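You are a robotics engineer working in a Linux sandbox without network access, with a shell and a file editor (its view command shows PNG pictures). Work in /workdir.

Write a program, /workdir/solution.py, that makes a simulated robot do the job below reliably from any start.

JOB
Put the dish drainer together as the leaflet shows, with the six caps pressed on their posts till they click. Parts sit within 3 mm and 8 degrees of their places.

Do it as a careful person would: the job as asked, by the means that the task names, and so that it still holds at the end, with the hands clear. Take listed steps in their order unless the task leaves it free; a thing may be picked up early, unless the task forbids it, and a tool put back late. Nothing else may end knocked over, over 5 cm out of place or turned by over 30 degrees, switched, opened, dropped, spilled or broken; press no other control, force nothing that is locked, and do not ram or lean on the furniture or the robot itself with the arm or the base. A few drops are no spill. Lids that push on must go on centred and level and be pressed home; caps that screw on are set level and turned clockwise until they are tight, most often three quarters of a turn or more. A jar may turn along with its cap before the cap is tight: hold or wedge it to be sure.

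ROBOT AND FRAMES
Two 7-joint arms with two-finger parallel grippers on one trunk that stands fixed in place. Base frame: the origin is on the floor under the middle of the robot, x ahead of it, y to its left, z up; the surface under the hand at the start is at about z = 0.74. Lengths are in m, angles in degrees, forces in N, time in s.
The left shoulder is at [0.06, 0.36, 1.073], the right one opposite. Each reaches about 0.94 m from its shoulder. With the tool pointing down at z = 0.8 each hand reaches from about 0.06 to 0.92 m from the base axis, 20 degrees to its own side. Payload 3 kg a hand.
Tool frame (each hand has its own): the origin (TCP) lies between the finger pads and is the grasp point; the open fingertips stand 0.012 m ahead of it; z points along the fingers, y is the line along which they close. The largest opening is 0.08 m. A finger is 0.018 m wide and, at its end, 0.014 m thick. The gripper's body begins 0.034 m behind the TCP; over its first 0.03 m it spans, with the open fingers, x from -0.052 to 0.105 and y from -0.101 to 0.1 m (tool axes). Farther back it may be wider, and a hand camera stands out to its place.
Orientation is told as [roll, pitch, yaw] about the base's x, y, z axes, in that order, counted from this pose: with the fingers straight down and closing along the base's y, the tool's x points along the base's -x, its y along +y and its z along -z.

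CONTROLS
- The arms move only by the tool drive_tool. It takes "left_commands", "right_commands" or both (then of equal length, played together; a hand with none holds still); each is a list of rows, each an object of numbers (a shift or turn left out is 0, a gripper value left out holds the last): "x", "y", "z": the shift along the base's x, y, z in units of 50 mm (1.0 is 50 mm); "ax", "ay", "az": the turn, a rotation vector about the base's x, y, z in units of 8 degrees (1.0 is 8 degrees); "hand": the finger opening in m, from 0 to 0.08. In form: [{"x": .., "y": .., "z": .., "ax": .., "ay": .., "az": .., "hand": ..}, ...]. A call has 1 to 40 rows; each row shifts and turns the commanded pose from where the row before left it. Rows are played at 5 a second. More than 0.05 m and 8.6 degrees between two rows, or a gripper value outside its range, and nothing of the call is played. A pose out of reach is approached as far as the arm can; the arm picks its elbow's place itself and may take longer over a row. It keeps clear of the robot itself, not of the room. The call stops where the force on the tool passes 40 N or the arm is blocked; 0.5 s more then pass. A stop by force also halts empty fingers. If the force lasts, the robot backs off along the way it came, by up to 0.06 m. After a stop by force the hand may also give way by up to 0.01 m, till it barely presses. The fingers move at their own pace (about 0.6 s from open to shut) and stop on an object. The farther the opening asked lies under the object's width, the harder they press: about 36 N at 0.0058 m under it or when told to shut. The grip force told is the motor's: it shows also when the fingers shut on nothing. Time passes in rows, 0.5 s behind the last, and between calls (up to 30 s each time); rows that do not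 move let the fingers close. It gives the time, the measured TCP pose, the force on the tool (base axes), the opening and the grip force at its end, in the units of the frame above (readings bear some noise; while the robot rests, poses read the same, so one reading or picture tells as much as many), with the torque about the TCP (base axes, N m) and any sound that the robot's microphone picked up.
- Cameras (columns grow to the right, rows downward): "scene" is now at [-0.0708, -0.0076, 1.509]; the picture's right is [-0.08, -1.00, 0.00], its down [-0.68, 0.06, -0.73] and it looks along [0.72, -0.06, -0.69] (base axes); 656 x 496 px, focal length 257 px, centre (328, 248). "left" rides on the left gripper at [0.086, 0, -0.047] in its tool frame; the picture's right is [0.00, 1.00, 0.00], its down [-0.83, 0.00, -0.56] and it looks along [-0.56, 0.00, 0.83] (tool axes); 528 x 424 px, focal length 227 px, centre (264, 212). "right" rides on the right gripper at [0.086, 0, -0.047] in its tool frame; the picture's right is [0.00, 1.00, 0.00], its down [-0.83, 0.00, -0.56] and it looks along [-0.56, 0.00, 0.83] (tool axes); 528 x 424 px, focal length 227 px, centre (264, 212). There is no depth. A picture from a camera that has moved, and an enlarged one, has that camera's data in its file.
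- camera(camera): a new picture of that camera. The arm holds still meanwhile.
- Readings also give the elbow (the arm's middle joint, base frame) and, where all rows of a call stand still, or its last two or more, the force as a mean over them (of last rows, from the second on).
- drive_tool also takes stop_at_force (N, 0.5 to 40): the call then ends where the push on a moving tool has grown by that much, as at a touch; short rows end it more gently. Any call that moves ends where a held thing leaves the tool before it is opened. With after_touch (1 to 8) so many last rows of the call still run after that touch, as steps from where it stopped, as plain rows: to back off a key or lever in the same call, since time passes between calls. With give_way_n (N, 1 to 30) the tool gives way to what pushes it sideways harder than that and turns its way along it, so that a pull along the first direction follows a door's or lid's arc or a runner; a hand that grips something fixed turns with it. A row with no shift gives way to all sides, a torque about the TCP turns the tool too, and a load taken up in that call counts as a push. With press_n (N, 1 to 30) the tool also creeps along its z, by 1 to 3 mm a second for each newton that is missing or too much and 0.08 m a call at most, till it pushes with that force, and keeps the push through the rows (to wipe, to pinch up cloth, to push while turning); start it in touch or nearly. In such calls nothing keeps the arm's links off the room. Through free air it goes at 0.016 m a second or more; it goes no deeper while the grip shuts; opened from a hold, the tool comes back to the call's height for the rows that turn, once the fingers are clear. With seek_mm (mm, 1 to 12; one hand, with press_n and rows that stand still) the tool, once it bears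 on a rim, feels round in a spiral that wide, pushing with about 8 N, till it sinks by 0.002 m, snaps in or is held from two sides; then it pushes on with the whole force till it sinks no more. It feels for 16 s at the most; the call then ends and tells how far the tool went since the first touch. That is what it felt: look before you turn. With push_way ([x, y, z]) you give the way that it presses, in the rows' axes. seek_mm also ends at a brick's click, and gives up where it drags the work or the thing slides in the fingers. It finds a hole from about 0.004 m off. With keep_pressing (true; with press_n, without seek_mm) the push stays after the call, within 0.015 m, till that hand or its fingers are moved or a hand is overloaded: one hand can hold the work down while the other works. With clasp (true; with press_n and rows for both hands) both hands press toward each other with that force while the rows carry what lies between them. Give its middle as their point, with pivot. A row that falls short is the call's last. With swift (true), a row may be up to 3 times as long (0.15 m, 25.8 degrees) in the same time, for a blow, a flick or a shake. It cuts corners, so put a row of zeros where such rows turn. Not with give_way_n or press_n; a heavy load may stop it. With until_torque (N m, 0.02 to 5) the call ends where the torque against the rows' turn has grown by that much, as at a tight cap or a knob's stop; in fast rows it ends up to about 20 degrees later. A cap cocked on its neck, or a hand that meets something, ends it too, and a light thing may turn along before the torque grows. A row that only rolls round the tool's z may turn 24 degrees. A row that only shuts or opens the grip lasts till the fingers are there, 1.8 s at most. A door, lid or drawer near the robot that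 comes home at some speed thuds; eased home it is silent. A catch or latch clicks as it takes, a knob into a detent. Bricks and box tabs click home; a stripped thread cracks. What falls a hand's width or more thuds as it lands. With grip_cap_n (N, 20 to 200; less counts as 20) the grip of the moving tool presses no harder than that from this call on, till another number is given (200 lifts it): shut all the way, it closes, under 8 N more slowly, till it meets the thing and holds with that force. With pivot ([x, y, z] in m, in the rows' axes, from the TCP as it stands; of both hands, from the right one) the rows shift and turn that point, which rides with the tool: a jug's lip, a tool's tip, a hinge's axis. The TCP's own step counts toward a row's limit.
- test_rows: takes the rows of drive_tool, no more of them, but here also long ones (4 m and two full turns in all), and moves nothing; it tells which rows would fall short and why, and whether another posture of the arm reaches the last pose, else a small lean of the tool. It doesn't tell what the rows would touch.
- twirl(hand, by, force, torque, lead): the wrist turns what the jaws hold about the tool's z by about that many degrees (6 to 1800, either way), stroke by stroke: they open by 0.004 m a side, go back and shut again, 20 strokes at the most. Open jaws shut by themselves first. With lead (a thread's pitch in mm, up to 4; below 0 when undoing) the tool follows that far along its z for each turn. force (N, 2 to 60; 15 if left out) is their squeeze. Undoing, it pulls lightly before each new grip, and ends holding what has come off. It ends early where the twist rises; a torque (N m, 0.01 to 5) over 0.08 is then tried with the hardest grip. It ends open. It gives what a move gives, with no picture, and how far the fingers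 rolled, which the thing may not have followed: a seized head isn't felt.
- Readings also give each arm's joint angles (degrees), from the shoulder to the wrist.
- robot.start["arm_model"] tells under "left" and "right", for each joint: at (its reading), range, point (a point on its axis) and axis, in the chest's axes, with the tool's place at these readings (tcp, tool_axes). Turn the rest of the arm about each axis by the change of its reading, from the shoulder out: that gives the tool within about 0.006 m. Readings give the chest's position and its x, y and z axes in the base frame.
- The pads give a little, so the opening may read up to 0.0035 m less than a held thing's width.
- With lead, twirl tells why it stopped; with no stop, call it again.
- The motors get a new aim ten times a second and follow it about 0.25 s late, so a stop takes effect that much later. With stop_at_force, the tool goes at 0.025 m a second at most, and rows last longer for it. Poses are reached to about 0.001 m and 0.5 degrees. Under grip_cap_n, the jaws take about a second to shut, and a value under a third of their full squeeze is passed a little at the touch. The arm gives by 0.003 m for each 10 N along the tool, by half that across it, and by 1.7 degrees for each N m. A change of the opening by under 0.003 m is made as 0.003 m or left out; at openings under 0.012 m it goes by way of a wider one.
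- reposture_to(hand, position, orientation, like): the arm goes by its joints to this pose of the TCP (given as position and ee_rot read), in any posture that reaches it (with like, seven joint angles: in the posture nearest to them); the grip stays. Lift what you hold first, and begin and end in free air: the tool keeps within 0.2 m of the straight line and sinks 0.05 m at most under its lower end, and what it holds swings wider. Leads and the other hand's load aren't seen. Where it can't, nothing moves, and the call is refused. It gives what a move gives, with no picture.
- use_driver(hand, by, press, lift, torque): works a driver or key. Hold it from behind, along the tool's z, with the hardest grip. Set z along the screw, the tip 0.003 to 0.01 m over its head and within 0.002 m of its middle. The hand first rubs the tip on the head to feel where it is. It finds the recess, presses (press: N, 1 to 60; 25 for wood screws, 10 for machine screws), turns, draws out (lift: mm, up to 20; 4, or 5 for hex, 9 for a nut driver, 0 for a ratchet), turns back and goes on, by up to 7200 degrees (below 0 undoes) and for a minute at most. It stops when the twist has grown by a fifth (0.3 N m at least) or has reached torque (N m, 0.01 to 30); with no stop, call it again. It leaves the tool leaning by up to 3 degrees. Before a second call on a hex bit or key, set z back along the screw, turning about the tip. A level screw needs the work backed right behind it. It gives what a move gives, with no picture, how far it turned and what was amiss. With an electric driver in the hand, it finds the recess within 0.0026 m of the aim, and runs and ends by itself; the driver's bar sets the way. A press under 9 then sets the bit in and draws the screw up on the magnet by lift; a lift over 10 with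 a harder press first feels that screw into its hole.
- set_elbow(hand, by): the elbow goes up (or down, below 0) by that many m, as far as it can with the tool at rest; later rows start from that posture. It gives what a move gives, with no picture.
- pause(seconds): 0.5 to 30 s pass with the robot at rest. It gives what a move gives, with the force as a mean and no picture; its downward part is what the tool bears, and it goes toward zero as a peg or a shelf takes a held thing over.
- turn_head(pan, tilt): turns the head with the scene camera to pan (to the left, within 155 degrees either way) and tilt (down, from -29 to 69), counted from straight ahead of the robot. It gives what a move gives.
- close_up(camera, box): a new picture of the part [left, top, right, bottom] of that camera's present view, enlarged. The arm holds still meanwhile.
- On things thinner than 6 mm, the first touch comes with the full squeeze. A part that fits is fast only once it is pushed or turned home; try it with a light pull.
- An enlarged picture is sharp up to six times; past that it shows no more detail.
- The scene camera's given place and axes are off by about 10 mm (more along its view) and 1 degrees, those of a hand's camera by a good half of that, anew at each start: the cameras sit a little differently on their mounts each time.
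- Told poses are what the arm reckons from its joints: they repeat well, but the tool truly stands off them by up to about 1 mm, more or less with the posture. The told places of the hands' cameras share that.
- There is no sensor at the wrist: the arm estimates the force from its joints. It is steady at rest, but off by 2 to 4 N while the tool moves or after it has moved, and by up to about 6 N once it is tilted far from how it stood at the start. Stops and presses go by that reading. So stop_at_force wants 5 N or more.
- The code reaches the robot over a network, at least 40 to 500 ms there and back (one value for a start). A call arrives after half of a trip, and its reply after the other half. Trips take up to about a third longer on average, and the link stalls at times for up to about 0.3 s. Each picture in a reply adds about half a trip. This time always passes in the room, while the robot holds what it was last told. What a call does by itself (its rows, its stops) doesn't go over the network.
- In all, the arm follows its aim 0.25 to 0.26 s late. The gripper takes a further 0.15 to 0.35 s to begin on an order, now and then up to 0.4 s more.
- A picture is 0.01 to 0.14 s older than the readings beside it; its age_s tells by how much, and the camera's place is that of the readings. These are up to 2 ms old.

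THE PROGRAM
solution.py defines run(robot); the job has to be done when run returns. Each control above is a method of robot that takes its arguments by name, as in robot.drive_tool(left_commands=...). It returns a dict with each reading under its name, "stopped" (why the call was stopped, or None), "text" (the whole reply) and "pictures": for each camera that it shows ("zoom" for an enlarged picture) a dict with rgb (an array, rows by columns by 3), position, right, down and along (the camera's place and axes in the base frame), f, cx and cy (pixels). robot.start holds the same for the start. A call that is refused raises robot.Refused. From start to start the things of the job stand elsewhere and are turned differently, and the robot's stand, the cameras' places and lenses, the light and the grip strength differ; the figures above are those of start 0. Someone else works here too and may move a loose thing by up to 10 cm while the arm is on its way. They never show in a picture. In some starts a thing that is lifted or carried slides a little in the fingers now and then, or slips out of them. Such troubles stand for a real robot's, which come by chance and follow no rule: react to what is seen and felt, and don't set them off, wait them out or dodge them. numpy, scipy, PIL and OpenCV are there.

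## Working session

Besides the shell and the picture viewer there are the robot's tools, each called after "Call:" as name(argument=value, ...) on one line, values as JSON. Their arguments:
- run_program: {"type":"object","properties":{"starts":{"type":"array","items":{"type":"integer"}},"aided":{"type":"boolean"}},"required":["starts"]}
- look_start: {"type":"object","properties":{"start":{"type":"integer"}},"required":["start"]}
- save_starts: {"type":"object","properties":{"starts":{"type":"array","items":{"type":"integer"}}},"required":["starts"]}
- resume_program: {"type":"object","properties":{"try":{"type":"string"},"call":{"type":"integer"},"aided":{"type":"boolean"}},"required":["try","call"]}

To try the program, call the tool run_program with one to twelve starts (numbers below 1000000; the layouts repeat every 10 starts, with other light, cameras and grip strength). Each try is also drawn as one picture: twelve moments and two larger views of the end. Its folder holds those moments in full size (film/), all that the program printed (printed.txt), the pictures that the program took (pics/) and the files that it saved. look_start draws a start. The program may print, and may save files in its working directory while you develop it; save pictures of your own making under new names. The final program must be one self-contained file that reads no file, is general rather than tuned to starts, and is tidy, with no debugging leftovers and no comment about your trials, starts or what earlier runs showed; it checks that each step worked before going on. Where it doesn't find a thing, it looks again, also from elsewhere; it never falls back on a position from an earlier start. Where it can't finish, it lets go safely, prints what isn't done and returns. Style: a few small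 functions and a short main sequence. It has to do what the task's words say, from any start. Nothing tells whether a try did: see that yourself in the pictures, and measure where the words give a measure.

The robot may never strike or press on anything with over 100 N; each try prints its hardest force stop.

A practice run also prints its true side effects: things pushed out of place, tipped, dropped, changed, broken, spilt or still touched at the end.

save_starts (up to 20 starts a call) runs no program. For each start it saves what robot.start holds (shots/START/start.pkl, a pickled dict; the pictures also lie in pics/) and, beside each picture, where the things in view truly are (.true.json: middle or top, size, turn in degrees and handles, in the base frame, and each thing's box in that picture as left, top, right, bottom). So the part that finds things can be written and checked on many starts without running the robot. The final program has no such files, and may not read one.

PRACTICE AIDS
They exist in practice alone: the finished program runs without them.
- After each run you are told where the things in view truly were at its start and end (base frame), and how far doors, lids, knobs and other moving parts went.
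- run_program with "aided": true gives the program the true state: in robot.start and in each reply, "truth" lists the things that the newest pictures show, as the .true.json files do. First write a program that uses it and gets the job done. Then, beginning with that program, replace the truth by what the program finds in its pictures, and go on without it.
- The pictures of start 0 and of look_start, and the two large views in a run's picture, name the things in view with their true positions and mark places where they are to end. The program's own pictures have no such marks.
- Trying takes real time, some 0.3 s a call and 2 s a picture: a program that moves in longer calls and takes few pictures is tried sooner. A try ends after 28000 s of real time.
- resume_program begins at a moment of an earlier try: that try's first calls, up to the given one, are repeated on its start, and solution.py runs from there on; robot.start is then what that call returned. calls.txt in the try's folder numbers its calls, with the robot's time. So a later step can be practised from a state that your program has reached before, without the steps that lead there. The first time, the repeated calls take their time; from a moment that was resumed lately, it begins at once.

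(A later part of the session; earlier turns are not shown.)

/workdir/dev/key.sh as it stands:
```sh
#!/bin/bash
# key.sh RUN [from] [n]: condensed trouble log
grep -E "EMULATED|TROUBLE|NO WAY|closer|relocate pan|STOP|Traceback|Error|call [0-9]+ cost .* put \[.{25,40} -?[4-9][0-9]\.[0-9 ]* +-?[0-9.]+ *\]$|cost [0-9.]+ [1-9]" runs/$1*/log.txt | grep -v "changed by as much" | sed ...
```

Call:
run_program(starts=[100,101,102,103,104,105,106,107,108,109,110,111])

```text
start 100: the program ran to its end; ended at 796 s after 465 calls; force stops 0; side effects: none; picture: runs/029_start100/film.png
truly, at the start (base frame, m): plate rail middle [0.617, 0.271, 0.751], turned -88.0 degrees; plate rail middle [0.671, 0.273, 0.751], turned -88.0 degrees; cup rail middle [0.725, 0.274, 0.751], turned -88.0 degrees; plate hoop middle [0.628, -0.435, 0.791], turned -94.0 degrees; plate hoop middle [0.68, -0.439, 0.791], turned -94.0 degrees; plate hoop middle [0.731, -0.442, 0.791], turned -94.0 degrees; plate hoop middle [0.783, -0.446, 0.791], turned -94.0 degrees; plate hoop middle [0.835, -0.449, 0.791], turned -94.0 degrees; plate hoop middle [0.887, -0.453, 0.791], turned -94.0 degrees; cup peg middle [0.784, 0.276, 0.802], turned -88.0 degrees; cup peg middle [0.786, 0.226, 0.802], turned -88.0 degrees; cup peg middle [0.787, 0.176, 0.802], turned -88.0 degrees; cutlery holder middle [0.847, 0.353, 0.786], turned 2.0 degrees; cutlery divider middle [0.866, 0.223, 0.794], turned -88.0 degrees; post cap middle [0.664, -0.549, 0.748], turned 86.0 degrees; post cap middle [0.641, -0.35, 0.752], turned 78.0 degrees
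truly, at the end (base frame, m): plate rail middle [0.648, -0.024, 0.779], turned -90.0 degrees; plate rail middle [0.726, -0.024, 0.779], turned -90.0 degrees; cup rail middle [0.575, -0.023, 0.779], turned -90.0 degrees; plate hoop middle [0.686, -0.039, 0.819], turned -180.0 degrees; plate hoop middle [0.687, -0.009, 0.819], turned -180.0 degrees; plate hoop middle [0.686, 0.022, 0.819], turned -180.0 degrees; plate hoop middle [0.687, 0.054, 0.819], turned -180.0 degrees; plate hoop middle [0.687, -0.07, 0.819], turned 180.0 degrees; plate hoop middle [0.686, -0.102, 0.819], turned 0.0 degrees; cup peg middle [0.575, 0.043, 0.83], turned -119.0 degrees; cup peg middle [0.575, -0.023, 0.83], turned -103.0 degrees; cup peg middle [0.575, -0.089, 0.83], turned -103.0 degrees; cutlery holder middle [0.676, -0.182, 0.789], turned -90.0 degrees; cutlery divider middle [0.676, -0.182, 0.801], turned -90.0 degrees; post cap middle [0.647, -0.126, 0.794], turned 124.0 degrees; post cap middle [0.725, 0.08, 0.794], turned -133.0 degrees
calls 465 views 149 real 1841 mounted 20 troubles 0 The dish drainer is put together.

start 101: the program ran to its end; ended at 1086 s after 563 calls; force stops 0; side effects: none; picture: runs/029_start101/film.png
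truly, at the start (base frame, m): plate rail middle [0.628, 0.216, 0.751], turned -90.0 degrees; plate rail middle [0.682, 0.216, 0.751], turned -90.0 degrees; cup rail middle [0.736, 0.216, 0.751], turned -90.0 degrees; plate hoop middle [0.629, -0.518, 0.791], turned -88.0 degrees; plate hoop middle [0.681, -0.516, 0.791], turned -88.0 degrees; plate hoop middle [0.733, -0.515, 0.791], turned -88.0 degrees; plate hoop middle [0.785, -0.514, 0.791], turned -88.0 degrees; plate hoop middle [0.837, -0.512, 0.791], turned -88.0 degrees; plate hoop middle [0.889, -0.511, 0.791], turned -88.0 degrees; cup peg middle [0.795, 0.216, 0.802], turned -90.0 degrees; cup peg middle [0.795, 0.166, 0.802], turned -90.0 degrees; cup peg middle [0.795, 0.116, 0.802], turned -90.0 degrees; cutlery holder middle [0.827, 0.308, 0.786], turned -178.0 degrees; cutlery divider middle [0.875, 0.161, 0.794], turned -90.0 degrees; post cap middle [0.605, -0.291, 0.748], turned -151.0 degrees; post cap middle [0.678, -0.372, 0.752], turned -114.0 degrees
truly, at the end (base frame, m): plate rail middle [0.648, -0.073, 0.779], turned -90.0 degrees; plate rail middle [0.726, -0.073, 0.779], turned -90.0 degrees; cup rail middle [0.577, -0.073, 0.779], turned -90.0 degrees; plate hoop middle [0.687, -0.089, 0.819], turned 0.0 degrees; plate hoop middle [0.687, -0.057, 0.819], turned 1.0 degrees; plate hoop middle [0.686, -0.026, 0.819], turned 0.0 degrees; plate hoop middle [0.686, 0.005, 0.819], turned 1.0 degrees; plate hoop middle [0.687, -0.12, 0.819], turned 0.0 degrees; plate hoop middle [0.686, -0.151, 0.819], turned 0.0 degrees; cup peg middle [0.577, -0.072, 0.83], turned -120.0 degrees; cup peg middle [0.577, -0.138, 0.83], turned -105.0 degrees; cup peg middle [0.577, -0.007, 0.83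], turned -105.0 degrees; cutlery holder middle [0.678, -0.231, 0.789], turned -90.0 degrees; cutlery divider middle [0.642, -0.419, 0.746], turned -176.0 degrees; post cap middle [0.648, 0.03, 0.794], turned -150.0 degrees; post cap middle [0.726, 0.03, 0.794], turned -78.0 degrees
calls 563 views 191 real 2449 mounted 19 troubles 5 Not done: divider not put in.

start 102: the program ran to its end; ended at 936 s after 493 calls; force stops 0; side effects: none; picture: runs/029_start102/film.png
truly, at the start (base frame, m): plate rail middle [0.645, 0.328, 0.751], turned -90.0 degrees; plate rail middle [0.699, 0.328, 0.751], turned -90.0 degrees; cup rail middle [0.753, 0.327, 0.751], turned -90.0 degrees; plate hoop middle [0.63, -0.396, 0.791], turned -90.0 degrees; plate hoop middle [0.682, -0.396, 0.791], turned -90.0 degrees; plate hoop middle [0.734, -0.396, 0.791], turned -90.0 degrees; plate hoop middle [0.786, -0.396, 0.791], turned -90.0 degrees; plate hoop middle [0.838, -0.396, 0.791], turned -90.0 degrees; plate hoop middle [0.89, -0.396, 0.791], turned -90.0 degrees; cup peg middle [0.812, 0.327, 0.802], turned -90.0 degrees; cup peg middle [0.812, 0.277, 0.802], turned -90.0 degrees; cup peg middle [0.812, 0.227, 0.802], turned -90.0 degrees; cutlery holder middle [0.857, 0.409, 0.786], turned 99.0 degrees; cutlery divider middle [0.892, 0.272, 0.794], turned -90.0 degrees; post cap middle [0.667, -0.279, 0.752], turned 59.0 degrees; post cap middle [0.632, -0.266, 0.752], turned 103.0 degrees
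truly, at the end (base frame, m): plate rail middle [0.645, 0.025, 0.779], turned -90.0 degrees; plate rail middle [0.723, 0.026, 0.779], turned -90.0 degrees; cup rail middle [0.574, 0.025, 0.779], turned -90.0 degrees; plate hoop middle [0.684, 0.042, 0.819], turned -179.0 degrees; plate hoop middle [0.684, 0.072, 0.819], turned -179.0 degrees; plate hoop middle [0.684, 0.103, 0.819], turned -179.0 degrees; plate hoop middle [0.685, 0.011, 0.819], turned -180.0 degrees; plate hoop middle [0.684, -0.021, 0.819], turned -179.0 degrees; plate hoop middle [0.685, -0.051, 0.819], turned 1.0 degrees; cup peg middle [0.573, 0.091, 0.83], turned -120.0 degrees; cup peg middle [0.574, 0.025, 0.829], turned -90.0 degrees; cup peg middle [0.574, -0.041, 0.829], turned -105.0 degrees; cutlery holder middle [0.676, -0.133, 0.789], turned 91.0 degrees; cutlery divider middle [0.676, -0.133, 0.801], turned -88.0 degrees; post cap middle [0.645, 0.129, 0.794], turned -151.0 degrees; post cap middle [0.646, -0.077, 0.794], turned -106.0 degrees
calls 493 views 158 real 2015 mounted 20 troubles 1 The dish drainer is put together.

start 103: the program ran to its end; ended at 833 s after 465 calls; force stops 0; side effects: none; picture: runs/029_start103/film.png
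truly, at the start (base frame, m): plate rail middle [0.616, 0.358, 0.751], turned -89.0 degrees; plate rail middle [0.67, 0.359, 0.751], turned -89.0 degrees; cup rail middle [0.724, 0.359, 0.751], turned -89.0 degrees; plate hoop middle [0.629, -0.36, 0.791], turned -96.0 degrees; plate hoop middle [0.681, -0.365, 0.791], turned -96.0 degrees; plate hoop middle [0.732, -0.371, 0.791], turned -96.0 degrees; plate hoop middle [0.784, -0.376, 0.791], turned -96.0 degrees; plate hoop middle [0.836, -0.382, 0.791], turned -96.0 degrees; plate hoop middle [0.887, -0.387, 0.791], turned -96.0 degrees; cup peg middle [0.783, 0.36, 0.802], turned -89.0 degrees; cup peg middle [0.784, 0.31, 0.802], turned -89.0 degrees; cup peg middle [0.784, 0.26, 0.802], turned -89.0 degrees; cutlery holder middle [0.849, 0.419, 0.786], turned -177.0 degrees; cutlery divider middle [0.864, 0.305, 0.794], turned -89.0 degrees; post cap middle [0.709, -0.257, 0.752], turned -68.0 degrees; post cap middle [0.644, -0.223, 0.752], turned 89.0 degrees
truly, at the end (base frame, m): plate rail middle [0.647, 0.078, 0.779], turned -90.0 degrees; plate rail middle [0.725, 0.078, 0.779], turned -90.0 degrees; cup rail middle [0.575, 0.078, 0.779], turned -90.0 degrees; plate hoop middle [0.685, 0.156, 0.819], turned -180.0 degrees; plate hoop middle [0.686, 0.124, 0.819], turned 180.0 degrees; plate hoop middle [0.685, 0.093, 0.819], turned 180.0 degrees; plate hoop middle [0.686, 0.062, 0.819], turned 180.0 degrees; plate hoop middle [0.686, 0.031, 0.819], turned 180.0 degrees; plate hoop middle [0.687, 0.0, 0.819], turned 0.0 degrees; cup peg middle [0.575, 0.012, 0.83], turned -104.0 degrees; cup peg middle [0.574, 0.144, 0.829], turned -104.0 degrees; cup peg middle [0.575, 0.078, 0.829], turned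 -89.0 degrees; cutlery holder middle [0.677, -0.08, 0.789], turned -90.0 degrees; cutlery divider middle [0.677, -0.079, 0.801], turned -90.0 degrees; post cap middle [0.574, 0.181, 0.794], turned 97.0 degrees; post cap middle [0.725, -0.025, 0.794], turned -137.0 degrees
calls 465 views 147 real 1886 mounted 20 troubles 0 The dish drainer is put together.

start 104: the program ran to its end; ended at 977 s after 510 calls; force stops 0; side effects: none; picture: runs/029_start104/film.png
truly, at the start (base frame, m): plate rail middle [0.646, 0.274, 0.751], turned -91.0 degrees; plate rail middle [0.7, 0.273, 0.751], turned -91.0 degrees; cup rail middle [0.754, 0.272, 0.751], turned -91.0 degrees; plate hoop middle [0.63, -0.446, 0.791], turned -90.0 degrees; plate hoop middle [0.682, -0.446, 0.791], turned -90.0 degrees; plate hoop middle [0.734, -0.446, 0.791], turned -90.0 degrees; plate hoop middle [0.786, -0.446, 0.791], turned -90.0 degrees; plate hoop middle [0.838, -0.446, 0.791], turned -90.0 degrees; plate hoop middle [0.89, -0.446, 0.791], turned -90.0 degrees; cup peg middle [0.813, 0.271, 0.802], turned -91.0 degrees; cup peg middle [0.812, 0.221, 0.802], turned -91.0 degrees; cup peg middle [0.811, 0.171, 0.802], turned -91.0 degrees; cutlery holder middle [0.883, 0.362, 0.786], turned -77.0 degrees; cutlery divider middle [0.892, 0.214, 0.794], turned -91.0 degrees; post cap middle [0.658, -0.559, 0.748], turned -63.0 degrees; post cap middle [0.637, -0.307, 0.752], turned 85.0 degrees
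truly, at the end (base frame, m): plate rail middle [0.647, -0.023, 0.779], turned -90.0 degrees; plate rail middle [0.725, -0.022, 0.779], turned -90.0 degrees; cup rail middle [0.575, -0.022, 0.779], turned -90.0 degrees; plate hoop middle [0.685, -0.039, 0.819], turned -180.0 degrees; plate hoop middle [0.686, -0.007, 0.819], turned -180.0 degrees; plate hoop middle [0.686, 0.055, 0.819], turned -180.0 degrees; plate hoop middle [0.686, 0.024, 0.819], turned -179.0 degrees; plate hoop middle [0.686, -0.069, 0.819], turned -180.0 degrees; plate hoop middle [0.686, -0.1, 0.819], turned 0.0 degrees; cup peg middle [0.576, -0.022, 0.829], turned -121.0 degrees; cup peg middle [0.575, -0.088, 0.829], turned -95.0 degrees; cup peg middle [0.575, 0.044, 0.83], turned -107.0 degrees; cutlery holder middle [0.677, -0.182, 0.789], turned -90.0 degrees; cutlery divider middle [0.677, -0.181, 0.801], turned -91.0 degrees; post cap middle [0.725, -0.126, 0.794], turned 85.0 degrees; post cap middle [0.725, 0.08, 0.794], turned 115.0 degrees
truly, parts that move: tall freezer door turns from 0 (shut) to 112 (open) degrees: 0 at the start, 0 to 0 on the way, 0 at the end
calls 510 views 167 real 2169 mounted 20 troubles 2 The dish drainer is put together.

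start 105: the program ran to its end; ended at 980 s after 517 calls; force stops 0; side effects: none; picture: runs/029_start105/film.png
truly, at the start (base frame, m): plate rail middle [0.626, 0.426, 0.751], turned -93.0 degrees; plate rail middle [0.68, 0.423, 0.751], turned -93.0 degrees; cup rail middle [0.734, 0.42, 0.751], turned -93.0 degrees; plate hoop middle [0.635, -0.287, 0.791], turned -92.0 degrees; plate hoop middle [0.687, -0.289, 0.791], turned -92.0 degrees; plate hoop middle [0.739, -0.291, 0.791], turned -92.0 degrees; plate hoop middle [0.791, -0.293, 0.791], turned -92.0 degrees; plate hoop middle [0.843, -0.296, 0.791], turned -92.0 degrees; plate hoop middle [0.895, -0.298, 0.791], turned -92.0 degrees; cup peg middle [0.793, 0.417, 0.802], turned -93.0 degrees; cup peg middle [0.79, 0.367, 0.802], turned -93.0 degrees; cup peg middle [0.788, 0.317, 0.802], turned -93.0 degrees; cutlery holder middle [0.857, 0.504, 0.786], turned -125.0 degrees; cutlery divider middle [0.87, 0.358, 0.794], turned -93.0 degrees; post cap middle [0.616, -0.182, 0.752], turned -3.0 degrees; post cap middle [0.699, -0.147, 0.752], turned 59.0 degrees
truly, at the end (base frame, m): plate rail middle [0.725, 0.128, 0.779], turned -90.0 degrees; plate rail middle [0.647, 0.128, 0.779], turned -90.0 degrees; cup rail middle [0.575, 0.128, 0.779], turned -90.0 degrees; plate hoop middle [0.686, 0.174, 0.819], turned -180.0 degrees; plate hoop middle [0.686, 0.206, 0.819], turned -180.0 degrees; plate hoop middle [0.686, 0.113, 0.819], turned -180.0 degrees; plate hoop middle [0.686, 0.144, 0.819], turned -179.0 degrees; plate hoop middle [0.686, 0.081, 0.819], turned -180.0 degrees; plate hoop middle [0.686, 0.05, 0.819], turned 0.0 degrees; cup peg middle [0.575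, 0.062, 0.83], turned -108.0 degrees; cup peg middle [0.574, 0.195, 0.83], turned -107.0 degrees; cup peg middle [0.574, 0.127, 0.829], turned -77.0 degrees; cutlery holder middle [0.677, -0.03, 0.789], turned -90.0 degrees; cutlery divider middle [0.677, -0.03, 0.801], turned -90.0 degrees; post cap middle [0.725, 0.025, 0.794], turned 88.0 degrees; post cap middle [0.646, 0.231, 0.794], turned 74.0 degrees
calls 517 views 167 real 2259 mounted 20 troubles 2 The dish drainer is put together.

start 106: the program ran to its end; ended at 1547 s after 739 calls; force stops 0; side effects: none; picture: runs/029_start106/film.png
truly, at the start (base frame, m): plate rail middle [0.628, 0.316, 0.751], turned -90.0 degrees; plate rail middle [0.682, 0.316, 0.751], turned -90.0 degrees; cup rail middle [0.736, 0.316, 0.751], turned -90.0 degrees; plate hoop middle [0.639, -0.4, 0.791], turned -92.0 degrees; plate hoop middle [0.691, -0.402, 0.791], turned -92.0 degrees; plate hoop middle [0.743, -0.403, 0.791], turned -92.0 degrees; plate hoop middle [0.795, -0.405, 0.791], turned -92.0 degrees; plate hoop middle [0.847, -0.406, 0.791], turned -92.0 degrees; plate hoop middle [0.899, -0.408, 0.791], turned -92.0 degrees; cup peg middle [0.795, 0.316, 0.802], turned -90.0 degrees; cup peg middle [0.795, 0.266, 0.802], turned -90.0 degrees; cup peg middle [0.795, 0.216, 0.802], turned -90.0 degrees; cutlery holder middle [0.831, 0.382, 0.786], turned -95.0 degrees; cutlery divider middle [0.875, 0.261, 0.794], turned -90.0 degrees; post cap middle [0.61, -0.429, 0.752], turned 86.0 degrees; post cap middle [0.65, -0.286, 0.752], turned 157.0 degrees
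truly, at the end (base frame, m): plate rail middle [0.724, 0.027, 0.779], turned -90.0 degrees; plate rail middle [0.647, 0.027, 0.779], turned 89.0 degrees; cup rail middle [0.574, 0.027, 0.779], turned -90.0 degrees; plate hoop middle [0.686, 0.042, 0.819], turned -180.0 degrees; plate hoop middle [0.686, 0.073, 0.819], turned -180.0 degrees; plate hoop middle [0.686, 0.104, 0.819], turned -180.0 degrees; plate hoop middle [0.686, 0.011, 0.819], turned -180.0 degrees; plate hoop middle [0.685, -0.02, 0.819], turned -180.0 degrees; plate hoop middle [0.685, -0.051, 0.819], turned 0.0 degrees; cup peg middle [0.72, -0.023, 0.755], turned -14.0 degrees; cup peg middle [0.574, 0.027, 0.83], turned -38.0 degrees; cup peg middle [0.574, -0.039, 0.83], turned -90.0 degrees; cutlery holder middle [0.674, -0.132, 0.789], turned -90.0 degrees; cutlery divider middle [0.675, -0.131, 0.801], turned -90.0 degrees; post cap middle [0.574, -0.076, 0.794], turned -33.0 degrees; post cap middle [0.646, -0.076, 0.794], turned -11.0 degrees
calls 739 views 257 real 2932 mounted 19 troubles 8 Not done: peg not put in.

start 107: the program ran to its end; ended at 1193 s after 489 calls; force stops 0; side effects: drainer hoop0 on the floor; picture: runs/029_start107/film.png
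truly, at the start (base frame, m): plate rail middle [0.622, 0.39, 0.751], turned -92.0 degrees; plate rail middle [0.676, 0.388, 0.751], turned -92.0 degrees; cup rail middle [0.73, 0.387, 0.751], turned -92.0 degrees; plate hoop middle [0.63, -0.346, 0.791], turned -90.0 degrees; plate hoop middle [0.682, -0.346, 0.791], turned -90.0 degrees; plate hoop middle [0.734, -0.346, 0.791], turned -90.0 degrees; plate hoop middle [0.786, -0.346, 0.791], turned -90.0 degrees; plate hoop middle [0.838, -0.346, 0.791], turned -90.0 degrees; plate hoop middle [0.89, -0.346, 0.791], turned -90.0 degrees; cup peg middle [0.789, 0.385, 0.802], turned -92.0 degrees; cup peg middle [0.787, 0.335, 0.802], turned -92.0 degrees; cup peg middle [0.786, 0.285, 0.802], turned -92.0 degrees; cutlery holder middle [0.856, 0.458, 0.786], turned -2.0 degrees; cutlery divider middle [0.867, 0.328, 0.794], turned -92.0 degrees; post cap middle [0.684, -0.162, 0.752], turned 45.0 degrees; post cap middle [0.613, -0.18, 0.752], turned 62.0 degrees
truly, at the end (base frame, m): plate rail middle [0.646, 0.079, 0.779], turned -90.0 degrees; plate rail middle [0.724, 0.079, 0.779], turned -90.0 degrees; cup rail middle [0.575, 0.079, 0.779], turned -90.0 degrees; plate hoop middle [0.744, -0.357, 0.005], turned -8.0 degrees; plate hoop middle [0.686, 0.126, 0.819], turned -180.0 degrees; plate hoop middle [0.685, 0.095, 0.819], turned 180.0 degrees; plate hoop middle [0.685, 0.157, 0.819], turned 180.0 degrees; plate hoop middle [0.685, 0.063, 0.819], turned -180.0 degrees; plate hoop middle [0.685, 0.032, 0.819], turned 0.0 degrees; cup peg middle [0.575, 0.145, 0.83], turned -106.0 degrees; cup peg middle [0.575, 0.08, 0.83], turned -91.0 degrees; cup peg middle [0.575, 0.014, 0.83], turned -91.0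 degrees; cutlery holder middle [0.676, -0.08, 0.789], turned -90.0 degrees; cutlery divider middle [0.677, -0.08, 0.801], turned -90.0 degrees; post cap middle [0.647, -0.024, 0.794], turned 46.0 degrees; post cap middle [0.575, -0.024, 0.794], turned 138.0 degrees
calls 489 views 156 real 2844 mounted 19 troubles 2 Not done: hoop not put in.

start 108: the program ran to its end; ended at 795 s after 464 calls; force stops 0; side effects: none; picture: runs/029_start108/film.png
truly, at the start (base frame, m): plate rail middle [0.614, 0.445, 0.751], turned -89.0 degrees; plate rail middle [0.668, 0.446, 0.751], turned -89.0 degrees; cup rail middle [0.722, 0.446, 0.751], turned -89.0 degrees; plate hoop middle [0.636, -0.324, 0.791], turned -88.0 degrees; plate hoop middle [0.688, -0.322, 0.791], turned -88.0 degrees; plate hoop middle [0.739, -0.32, 0.791], turned -88.0 degrees; plate hoop middle [0.791, -0.318, 0.791], turned -88.0 degrees; plate hoop middle [0.843, -0.315, 0.791], turned -88.0 degrees; plate hoop middle [0.895, -0.313, 0.791], turned -88.0 degrees; cup peg middle [0.781, 0.447, 0.802], turned -89.0 degrees; cup peg middle [0.781, 0.397, 0.802], turned -89.0 degrees; cup peg middle [0.782, 0.347, 0.802], turned -89.0 degrees; cutlery holder middle [0.799, 0.516, 0.786], turned 6.0 degrees; cutlery divider middle [0.861, 0.392, 0.794], turned -89.0 degrees; post cap middle [0.679, -0.234, 0.752], turned -123.0 degrees; post cap middle [0.632, -0.148, 0.752], turned 38.0 degrees
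truly, at the end (base frame, m): plate rail middle [0.648, 0.128, 0.779], turned -90.0 degrees; plate rail middle [0.726, 0.128, 0.779], turned -90.0 degrees; cup rail middle [0.577, 0.128, 0.779], turned -90.0 degrees; plate hoop middle [0.686, 0.206, 0.819], turned 0.0 degrees; plate hoop middle [0.686, 0.144, 0.819], turned 179.0 degrees; plate hoop middle [0.687, 0.175, 0.819], turned -180.0 degrees; plate hoop middle [0.686, 0.113, 0.819], turned -180.0 degrees; plate hoop middle [0.687, 0.082, 0.819], turned -180.0 degrees; plate hoop middle [0.687, 0.05, 0.819], turned 0.0 degrees; cup peg middle [0.577, 0.195, 0.829], turned -165.0 degrees; cup peg middle [0.577, 0.129, 0.83], turned -89.0 degrees; cup peg middle [0.577, 0.062, 0.829], turned -90.0 degrees; cutlery holder middle [0.678, -0.031, 0.789], turned 90.0 degrees; cutlery divider middle [0.679, -0.031, 0.801], turned -90.0 degrees; post cap middle [0.727, 0.025, 0.794], turned -89.0 degrees; post cap middle [0.649, 0.025, 0.794], turned 17.0 degrees
calls 464 views 147 real 1950 mounted 20 troubles 0 The dish drainer is put together.

start 109: the program ran to its end; ended at 777 s after 467 calls; force stops 0; side effects: none; picture: runs/029_start109/film.png
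truly, at the start (base frame, m): plate rail middle [0.62, 0.34, 0.751], turned -93.0 degrees; plate rail middle [0.674, 0.338, 0.751], turned -93.0 degrees; cup rail middle [0.727, 0.335, 0.751], turned -93.0 degrees; plate hoop middle [0.639, -0.422, 0.791], turned -86.0 degrees; plate hoop middle [0.691, -0.418, 0.791], turned -86.0 degrees; plate hoop middle [0.743, -0.415, 0.791], turned -86.0 degrees; plate hoop middle [0.795, -0.411, 0.791], turned -86.0 degrees; plate hoop middle [0.846, -0.407, 0.791], turned -86.0 degrees; plate hoop middle [0.898, -0.404, 0.791], turned -86.0 degrees; cup peg middle [0.786, 0.332, 0.802], turned -93.0 degrees; cup peg middle [0.784, 0.282, 0.802], turned -93.0 degrees; cup peg middle [0.781, 0.232, 0.802], turned -93.0 degrees; cutlery holder middle [0.855, 0.403, 0.786], turned -3.0 degrees; cutlery divider middle [0.863, 0.272, 0.794], turned -93.0 degrees; post cap middle [0.576, -0.41, 0.748], turned 69.0 degrees; post cap middle [0.651, -0.303, 0.752], turned -172.0 degrees
truly, at the end (base frame, m): plate rail middle [0.644, 0.027, 0.779], turned -90.0 degrees; plate rail middle [0.722, 0.027, 0.779], turned -90.0 degrees; cup rail middle [0.573, 0.027, 0.779], turned -90.0 degrees; plate hoop middle [0.683, 0.011, 0.819], turned 0.0 degrees; plate hoop middle [0.683, 0.043, 0.819], turned -180.0 degrees; plate hoop middle [0.683, 0.073, 0.819], turned 180.0 degrees; plate hoop middle [0.683, 0.104, 0.819], turned -180.0 degrees; plate hoop middle [0.683, -0.02, 0.819], turned -180.0 degrees; plate hoop middle [0.684, -0.051, 0.819], turned 1.0 degrees; cup peg middle [0.573, 0.093, 0.83], turned -123.0 degrees; cup peg middle [0.572, 0.027, 0.83], turned -93.0 degrees; cup peg middle [0.573, -0.039, 0.83], turned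 -108.0 degrees; cutlery holder middle [0.674, -0.131, 0.789], turned -90.0 degrees; cutlery divider middle [0.674, -0.131, 0.801], turned -90.0 degrees; post cap middle [0.645, -0.076, 0.794], turned 160.0 degrees; post cap middle [0.722, 0.13, 0.794], turned -168.0 degrees
calls 467 views 149 real 1808 mounted 20 troubles 1 The dish drainer is put together.

start 110: the program ran to its end; ended at 812 s after 470 calls; force stops 0; side effects: none; picture: runs/029_start110/film.png
truly, at the start (base frame, m): plate rail middle [0.617, 0.271, 0.751], turned -88.0 degrees; plate rail middle [0.671, 0.273, 0.751], turned -88.0 degrees; cup rail middle [0.725, 0.274, 0.751], turned -88.0 degrees; plate hoop middle [0.628, -0.435, 0.791], turned -94.0 degrees; plate hoop middle [0.68, -0.439, 0.791], turned -94.0 degrees; plate hoop middle [0.731, -0.442, 0.791], turned -94.0 degrees; plate hoop middle [0.783, -0.446, 0.791], turned -94.0 degrees; plate hoop middle [0.835, -0.449, 0.791], turned -94.0 degrees; plate hoop middle [0.887, -0.453, 0.791], turned -94.0 degrees; cup peg middle [0.784, 0.276, 0.802], turned -88.0 degrees; cup peg middle [0.786, 0.226, 0.802], turned -88.0 degrees; cup peg middle [0.787, 0.176, 0.802], turned -88.0 degrees; cutlery holder middle [0.847, 0.353, 0.786], turned 2.0 degrees; cutlery divider middle [0.866, 0.223, 0.794], turned -88.0 degrees; post cap middle [0.664, -0.549, 0.748], turned 86.0 degrees; post cap middle [0.641, -0.35, 0.752], turned 78.0 degrees
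truly, at the end (base frame, m): plate rail middle [0.646, -0.022, 0.779], turned -90.0 degrees; plate rail middle [0.724, -0.021, 0.779], turned -90.0 degrees; cup rail middle [0.575, -0.023, 0.779], turned -90.0 degrees; plate hoop middle [0.685, -0.037, 0.819], turned -179.0 degrees; plate hoop middle [0.685, -0.006, 0.819], turned -179.0 degrees; plate hoop middle [0.685, 0.025, 0.819], turned -179.0 degrees; plate hoop middle [0.684, 0.056, 0.819], turned -179.0 degrees; plate hoop middle [0.685, -0.068, 0.819], turned -179.0 degrees; plate hoop middle [0.686, -0.1, 0.819], turned 1.0 degrees; cup peg middle [0.574, 0.044, 0.83], turned -118.0 degrees; cup peg middle [0.575, -0.022, 0.83], turned -103.0 degrees; cup peg middle [0.575, -0.089, 0.83], turned -103.0 degrees; cutlery holder middle [0.677, -0.181, 0.789], turned -90.0 degrees; cutlery divider middle [0.677, -0.18, 0.801], turned -90.0 degrees; post cap middle [0.647, -0.125, 0.794], turned -131.0 degrees; post cap middle [0.646, 0.081, 0.794], turned -133.0 degrees
calls 470 views 154 real 1910 mounted 20 troubles 1 The dish drainer is put together.

start 111: the program ran to its end; ended at 955 s after 481 calls; force stops 0; side effects: none; picture: runs/029_start111/film.png
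truly, at the start (base frame, m): plate rail middle [0.628, 0.216, 0.751], turned -90.0 degrees; plate rail middle [0.682, 0.216, 0.751], turned -90.0 degrees; cup rail middle [0.736, 0.216, 0.751], turned -90.0 degrees; plate hoop middle [0.629, -0.518, 0.791], turned -88.0 degrees; plate hoop middle [0.681, -0.516, 0.791], turned -88.0 degrees; plate hoop middle [0.733, -0.515, 0.791], turned -88.0 degrees; plate hoop middle [0.785, -0.514, 0.791], turned -88.0 degrees; plate hoop middle [0.837, -0.512, 0.791], turned -88.0 degrees; plate hoop middle [0.889, -0.511, 0.791], turned -88.0 degrees; cup peg middle [0.795, 0.216, 0.802], turned -90.0 degrees; cup peg middle [0.795, 0.166, 0.802], turned -90.0 degrees; cup peg middle [0.795, 0.116, 0.802], turned -90.0 degrees; cutlery holder middle [0.827, 0.308, 0.786], turned -178.0 degrees; cutlery divider middle [0.875, 0.161, 0.794], turned -90.0 degrees; post cap middle [0.605, -0.291, 0.748], turned -151.0 degrees; post cap middle [0.678, -0.372, 0.752], turned -114.0 degrees
truly, at the end (base frame, m): plate rail middle [0.647, -0.073, 0.779], turned -90.0 degrees; plate rail middle [0.726, -0.072, 0.779], turned -90.0 degrees; cup rail middle [0.576, -0.072, 0.779], turned -90.0 degrees; plate hoop middle [0.686, 0.005, 0.819], turned 0.0 degrees; plate hoop middle [0.687, -0.088, 0.819], turned 0.0 degrees; plate hoop middle [0.687, -0.057, 0.819], turned 1.0 degrees; plate hoop middle [0.687, -0.026, 0.819], turned 1.0 degrees; plate hoop middle [0.687, -0.119, 0.819], turned 0.0 degrees; plate hoop middle [0.687, -0.15, 0.819], turned 0.0 degrees; cup peg middle [0.576, -0.072, 0.83], turned -120.0 degrees; cup peg middle [0.575, -0.138, 0.83], turned -120.0 degrees; cup peg middle [0.576, -0.006, 0.83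], turned -105.0 degrees; cutlery holder middle [0.676, -0.231, 0.789], turned -90.0 degrees; cutlery divider middle [0.677, -0.231, 0.801], turned -90.0 degrees; post cap middle [0.647, 0.031, 0.794], turned -151.0 degrees; post cap middle [0.725, 0.031, 0.794], turned -54.0 degrees
calls 481 views 156 real 2094 mounted 20 troubles 1 The dish drainer is put together.
```

```bash
cd /workdir; python3 dev/clean.py > /dev/null; for r in 101 106 107; do echo "== $r"; dev/key.sh 029_start$r 1 26; done; for r in 102 104 105 109 110 111; do echo "== $r"; dev/key.sh 029_start$r 1 6; done
```

```text
== 101
T plate rail is not where it was call 61
 closer [30, 31, 32, 33] [681 217 745 -0 -0 -0] 1.11
T plate rail is not where it was call 101
 closer [45, 46, 47, 48] [627 217 745 -0 -0 -0] 1.12
T cup rail is not where it was call 148
 closer [62, 63, 64, 65] [687 216 745 -0 -0 0] 1.17
T cap is not where it was call 189
 closer [77, 78, 79, 80] [759 -369 745 -0 0 0] 1.0
 cap right call 292 cost 9 0 [782 -433 762 0 42 90] 0 0 put [649 -176 805 -0 42 90]
 call 535 t 967 STOP the held thing left the tool; the commanded pose is now the measured one
NO WAY divider
== 106
T hoop is not where it was call 126
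 closer [50, 51, 52, 53] [742 -403 747 0 0 90] 0.65
 call 214 t 536 STOP the held thing left the tool; the commanded pose is now the measured one
 closer [80, 81, 82, 83] [684 -133 748 -1 0 1] 0.96
 cap right call 255 cost 10 0 [798 -322 763 0 42 105] 0 0 put [729 -77 809 -0 42 105]
 cap right call 296 cost 18 0 [607 -433 764 0 48 -180] 0 0 put [576 -82 809 0 48 46]
T cap does not go in call 344
 closer [186, 187, 188, 189] [792 218 745 -5 -0 0] 0.0
 call 587 t 1190 STOP the held thing left the tool; the commanded pose is now the measured one
 closer [206, 207, 208, 209] [526 109 796 92 33 91] 0.61
ROUGH peg left call 606 cost 14 12 [545 109 795 -0 0 0] 0 0 put [649 352 758 -0 0 0]
 closer [216, 217, 218, 219] [746 355 752 89 76 -89] 0.86
 peg left call 636 cost 11 0 [648 352 760 0 30 -178] 0 0 put [568 31 873 0 -59 -43]
 closer [232, 233, 234, 235] [572 25 775 -0 -0 120] 0.68
NO WAY peg
T holder is not where it was call 682
 closer [241, 242, 243, 244] [829 380 745 0 -0 175] 0.93
NO WAY peg
== 107
 cap right call 170 cost 11 0 [713 -272 762 -0 42 75] 0 0 put [572 181 805 0 42 -59]
T cap is too tight to take this way call 214
 call 288 t 815 STOP the held thing left the tool; the commanded pose is now the measured one
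NO WAY hoop
== 102
T plate rail is not where it was call 61
 closer [30, 31, 32, 33] [676 310 745 -0 -0 -0] 1.17
== 104
T plate rail is not where it was call 61
 closer [30, 31, 32, 33] [678 253 745 -0 -0 -1] 1.12
T peg is not where it was call 396
 closer [133, 134, 135, 136] [813 220 747 -0 -0 64] 0.69
== 105
 call 67 t 178 STOP the held thing left the tool; the commanded pose is now the measured one
 closer [31, 32, 33, 34] [701 328 755 4 1 176] 1.14
T plate rail is not where it was call 115
 closer [47, 48, 49, 50] [668 403 745 -0 0 176] 1.11
 cap right call 265 cost 12 0 [814 -222 762 -0 42 105] 0 0 put [646 24 805 0 42 105]
== 109
T cap has slid in the fingers call 134
== 110
T cup rail is not where it was call 97
 closer [42, 43, 44, 45] [639 252 745 0 0 -179] 1.18
== 111
 cap right call 187 cost 9 0 [781 -434 763 0 42 90] 0 0 put [724 -176 804 -0 42 89]
T hoop is not where it was call 271
 closer [92, 93, 94, 95] [785 -513 745 -0 -0 91] 0.71
```

```bash
cd /workdir; for r in 101 107; do echo "== $r"; n=$(grep -n "held thing left" runs/029_start$r/log.txt | head -1 | cut -d: -f1); sed -n "$((n-6)),$((n+10))p" runs/029_start$r/log.txt | sed -E 's/ +/ /g' | cut -c1-170; done; echo == 106;  n=$(grep -n "closer \[186" runs/029_start106/log.txt | head -1 | cut -d: -f1); sed -n "$((n-6)),$((n+52))p" runs/029_start106/log.txt | sed -E 's/ +/ /g' | cut -c1-150
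```

```text
== 101
 inspect [175, 176] [-0.62 0.33 0.14 0.09 -0.03 -0.01] 0.75 [-1.34 0.09 0.85 -0.15 1.2 -0.15] 0.54
 divider left call 527 cost 10.5 0.0 [876.19 161.24 826.21 -0.29 -26.78 1.92] 0.062 0.0 put [ 678.18 -229.95 863.2 -0. -28. -0.11]
 follow [177] [ 1.78 1.61 0.29 0.45 -0.88 -1.41] 0.83
 grasp 178 [ 0.47 0.33 -0.8 -0.25 -0.83 -0.67] 0.7
 width 0.045
 way 8.1 0.0 0.03 [ 678.96 -229.95 862.7 -0. -27.17 -0.11]
 call 535 t 967.6 STOP stopped in row 17 (left hand): the held thing left the tool; the commanded pose is now the measured one
 call 535 SOUND thud
TROUBLE the left arm did not get where it was sent call 535
 tray pan [ 0.63 -4.89 -1.03 0. -0. 0.33] 0.41 0.31
 relocate divider [179, 180, 181, 182] [ 678.6 -229.76 712.5 0.09 -0.13 0.05] [ 814.32 -107.2 868.25 87.89 26.3 -2.67] 0.19
 tray pan [ 0.58 -4.87 -0.71 -0. -0. 0.33] 0.41 0.31
 relocate divider [183, 184, 185, 186] [ 678.6 -229.76 712.5 0.09 -0.13 0.05] [803.46 -99.62 873.31 92.03 52.64 2.31] 0.12
 tray pan [ 0.1 -2.71 -1.23 0. -0. 0.33] 0.42 0.36
 relocate divider [187, 188, 189, 190] [ 678.6 -229.76 712.5 0.09 -0.13 0.05] [ 942.63 -156.27 831.14 -82.54 -24.87 3.58] 0.07
NO WAY divider
Not done: divider not put in.
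== 107
 inspect [86, 87] [-0.51 0.3 -0.41 0.07 -0.16 -0.29] 0.72 [-0.22 0.59 -1.08 0.16 -0.36 -0.01] 0.71
 hoop right call 280 cost 6.8 0.0 [ 629.18 -344.54 834.14 0.03 -6.64 90.57] 0.024 0.0 put [683.16 126.3 867.79 -0. -7. 0.7 ]
 follow [88] [-0.04 0.15 -0.28 0.25 1.5 0.5 ] 0.61
 grasp 89 [ 2.24 0.25 -0.49 0.25 -1.82 0.37] 0.57
 width 0.0058
 way 5.8 0.0 0.004 [685.43 126.32 867.51 -0. -5.18 0.7 ]
 call 288 t 815.6 STOP stopped in row 6 (right hand): the held thing left the tool; the commanded pose is now the measured one
TROUBLE the right arm did not get where it was sent call 288
 call 289 SOUND thud
 tray mat [-0.22 0.34 -1.36 -0. -0. -0.05] 0.72 0.68
 relocate hoop [90, 91, 92, 93] [ 635.67 -285.05 714.01 0.4 0.78 79.24] [ 635.84 -286.03 714.89 -0.91 5.66 79.28] 0.0
 tray mat [-0.19 0.29 -1.7 -0. -0. -0.05] 0.71 0.67
 relocate hoop [94, 95, 96, 97] [ 635.67 -285.05 714.01 0.4 0.78 79.24] [ 636.1 -286.63 714.87 -1.19 5.95 78.85] 0.0
 tray mat [-0.47 -2.91 0.51 0. 0. -0.08] 0.58 0.54
 relocate hoop [98, 99, 100, 101] [ 635.67 -285.05 714.01 0.4 0.78 79.24] [ 635.34 -285.5 713.64 1.12 3.93 78.28] 0.0
 hoop right call 316 cost 6.8 0.0 [ 682.01 -343.71 833.82 -0.03 -6.78 90.61] 0.024 0.0 put [683.16 126.3 867.79 -0. -7. 0.7 ]
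 follow [102] [-1.39 0.82 -0.38 0.15 2.02 0.52] 0.64
== 106
 tray pan [ 0.38 -0.01 -2.63 -0. -0. 1.07] 0.49 0.31
 relocate peg [174, 175, 176, 177] [571.59 -37.98 780.89 0.48 0.93 0.19] [573.93 -37.88 782.08 1.54 -0.82 0.19] 0.0
 tray pan [ 0.6 -2. -1.78 0. -0. 0.04] 0.46 0.44
 relocate peg [178, 179, 180, 181] [571.59 -37.98 780.89 0.48 0.93 0.19] [715.25 -42.11 757.95 35.73 67.78 128.55] 0.17
 tray pan [ 0.21 -0.28 -0.76 0. -0. -0.09] 0.54 0.53
 relocate peg [182, 183, 184, 185] [571.59 -37.98 780.89 0.48 0.93 0.19] [791.69 224.16 745.06 -1.21 -0.05 0.04] 0.43
 closer [186, 187, 188, 189] [792.23 218.94 745.71 -5.9 -0.12 0.41] 0.0
 peg left call 548 cost 0.3 0.0 [795.07 215.71 843.8 -0.55 0.21 -45. ] 0.03 0.0 put [572.33 -39.32 876.11 0. -0. -43.74]
 follow [190] [ 0.08 -0.89 0.12 0.3 0.28 0. ] 0.77
 grasp 191 [-0.67 -0.11 0.23 -0.19 -0.05 -0.22] 0.75
 width 0.0139
 way 0.0 0.0 0.0 [571.84 -38.86 876.35 0. 0.05 -43.74]
 pan 192 [ 0.29 1.08 -0.13 0. -0. -1.21] 0.3
 hold [ 0.05 -0.17 0. -0.2 -0.03 0. ] 0.64 loose [ 0.43 -0.03 -0.14 -0.01 -0.2 -0. ] 0.65
 seat [192, 193] [ 0.09 -0.25 -0. -0. -0. -0.03]
 correct [-1.56 -1.63 -0.15 -0.26 0.01 -1.21]
 call 560 t 1153.2 STOP stopped in row 7 (left hand): the force on the tool changed by as much as was asked; the commanded pose now lies on the row's 
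 short 8.8 [ 0.98 -0.15] [0.5, -0.4, 1.3]
 call 561 t 1154.9 STOP stopped in row 5 (left hand): the force on the tool changed by as much as was asked; the commanded pose now lies on the row's 
 short 8.8 [ 1.18 -0.35] [1.1, 0.0, 0.4]
 pan 194 [ 0.17 -0.42 -0.21 0. -0. -0.09] 0.31
 hold [-0.08 0.04 -0. 0.11 0.15 -0. ] 0.69 loose [ 0.12 -0.05 -0.15 -0.03 -0.02 0. ] 0.7
 seat [194, 195] [ 0.1 -0.09 -0. -0. -0. -0.01]
 correct [ 0.75 0.02 -0.2 0.15 0.27 0.03]
 call 566 t 1161.1 STOP stopped in row 7 (left hand): the force on the tool changed by as much as was asked; the commanded pose now lies on the row's 
 short 9.1 [-0.38 0.69] [0.1, 0.3, 1.7]
 call 567 t 1162.7 STOP stopped in row 4 (left hand): the force on the tool changed by as much as was asked; the commanded pose now lies on the row's 
 short 9.1 [-0.08 0.49] [0.0, 0.6, 1.6]
 pan 196 [ 0.24 -0.22 -0.24 0. -0. 0. ] 0.31
 hold [ 0.02 -0.07 -0. 0.04 0.27 0. ] 0.65 loose [ 0.44 -0.03 -0.22 -0.01 -0.18 -0. ] 0.65
 seat [196, 197] [ 0.12 -0.08 -0. -0. -0. -0.02]
 correct [ 1.33 -1.08 -0.25 -0.08 0.27 0.06]
 short -0.9 [-0.2 -0.32] [-0.3, -0.8, 0.7]
 pan 198 [ 0.08 -0.29 -0.26 0. 0. -0.15] 0.39
 inspect [198, 199] [-0.16 -0.38 -0.56 -0.35 -0.51 0. ] 0.76 [-0.48 -0.1 1.62 0.99 1.08 0.01] 0.58
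 peg left call 579 cost 0.1 0.0 [794.68 264.45 843.92 -0.19 0.31 -15. ] 0.03 0.0 put [572.6 28.65 875.27 0. -0. -45.19]
 follow [200] [ 0.68 0.2 0.01 0.01 -0.09 -0. ] 0.8
 grasp 201 [-0.32 0.56 -0.78 -0.04 0.07 -0.15] 0.69
 width 0.0139
 way 0.0 0.0 0.0 [572.37 28.88 874.49 0. -0.07 -45.19]
 call 587 t 1190.2 STOP stopped in row 11 (left hand): the held thing left the tool; the commanded pose is now the measured one
TROUBLE the left arm did not get where it was sent call 587
 tray pan [ 1.14 -2.46 -2.28 0. 0. -0.1 ] 0.58 0.31
 relocate peg [202, 203, 204, 205] [616.87 75.69 706.5 0.2 0.07 -39.3 ] [526.79 109.74 797.76 102.65 25.84 92.79] 0.44
 closer [206, 207, 208, 209] [526.52 109.55 796.36 92.94 33.2 91.79] 0.61
ROUGH peg left call 606 cost 14.8 12 [545.31 109.6 795.55 -0. 0. 0. ] 0.024060023257039494 0.0 put [649.33 352.11 758.22 -0. 0. 0. ]
 follow [210] [-1.21 0.01 -1.92 -0.79 0.99 0.65] 0.57
 grasp 211 [-0.62 -0.05 -0.1 0.06 -0.79 0.07] 0.64
 width 0.0136
 way 12.6 12 0.004 [648.69 351.21 760.61 0.71 -0.21 1.33]
 tray mat [-0.83 2.02 -0.64 0. -0. -0.07] 0.61 0.35
 relocate peg [212, 213, 214, 215] [630.16 350.77 761.08 91.62 32.43 92.38] [745.71 354.73 752.39 89.64 1.07 -88.37] 0.74
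 closer [216, 217, 218, 219] [746.24 355.17 752.64 89. 76.78 -89.16] 0.86
 peg left call 636 cost 11.3 0.0 [ 648.29 352.07 760.19 0. 30. -178.19] 0.028999999999999998 0.0 put [568.6 31.24 873.02 0. -59.77 -43.5 ]
 follow [220] [ 0.29 -0.39 0.76 -0.03 0.21 -0. ] 0.65
 grasp 221 [-1.56 -0.56 1.03 -0.1 0.9 -0.11] 0.8
 width 0.0134
 way 5.1 0.0 0.0 [567.39 32.39 872.17 0. -60.67 -43.5 ]
TROUBLE the left arm did not get where it was sent call 644
```

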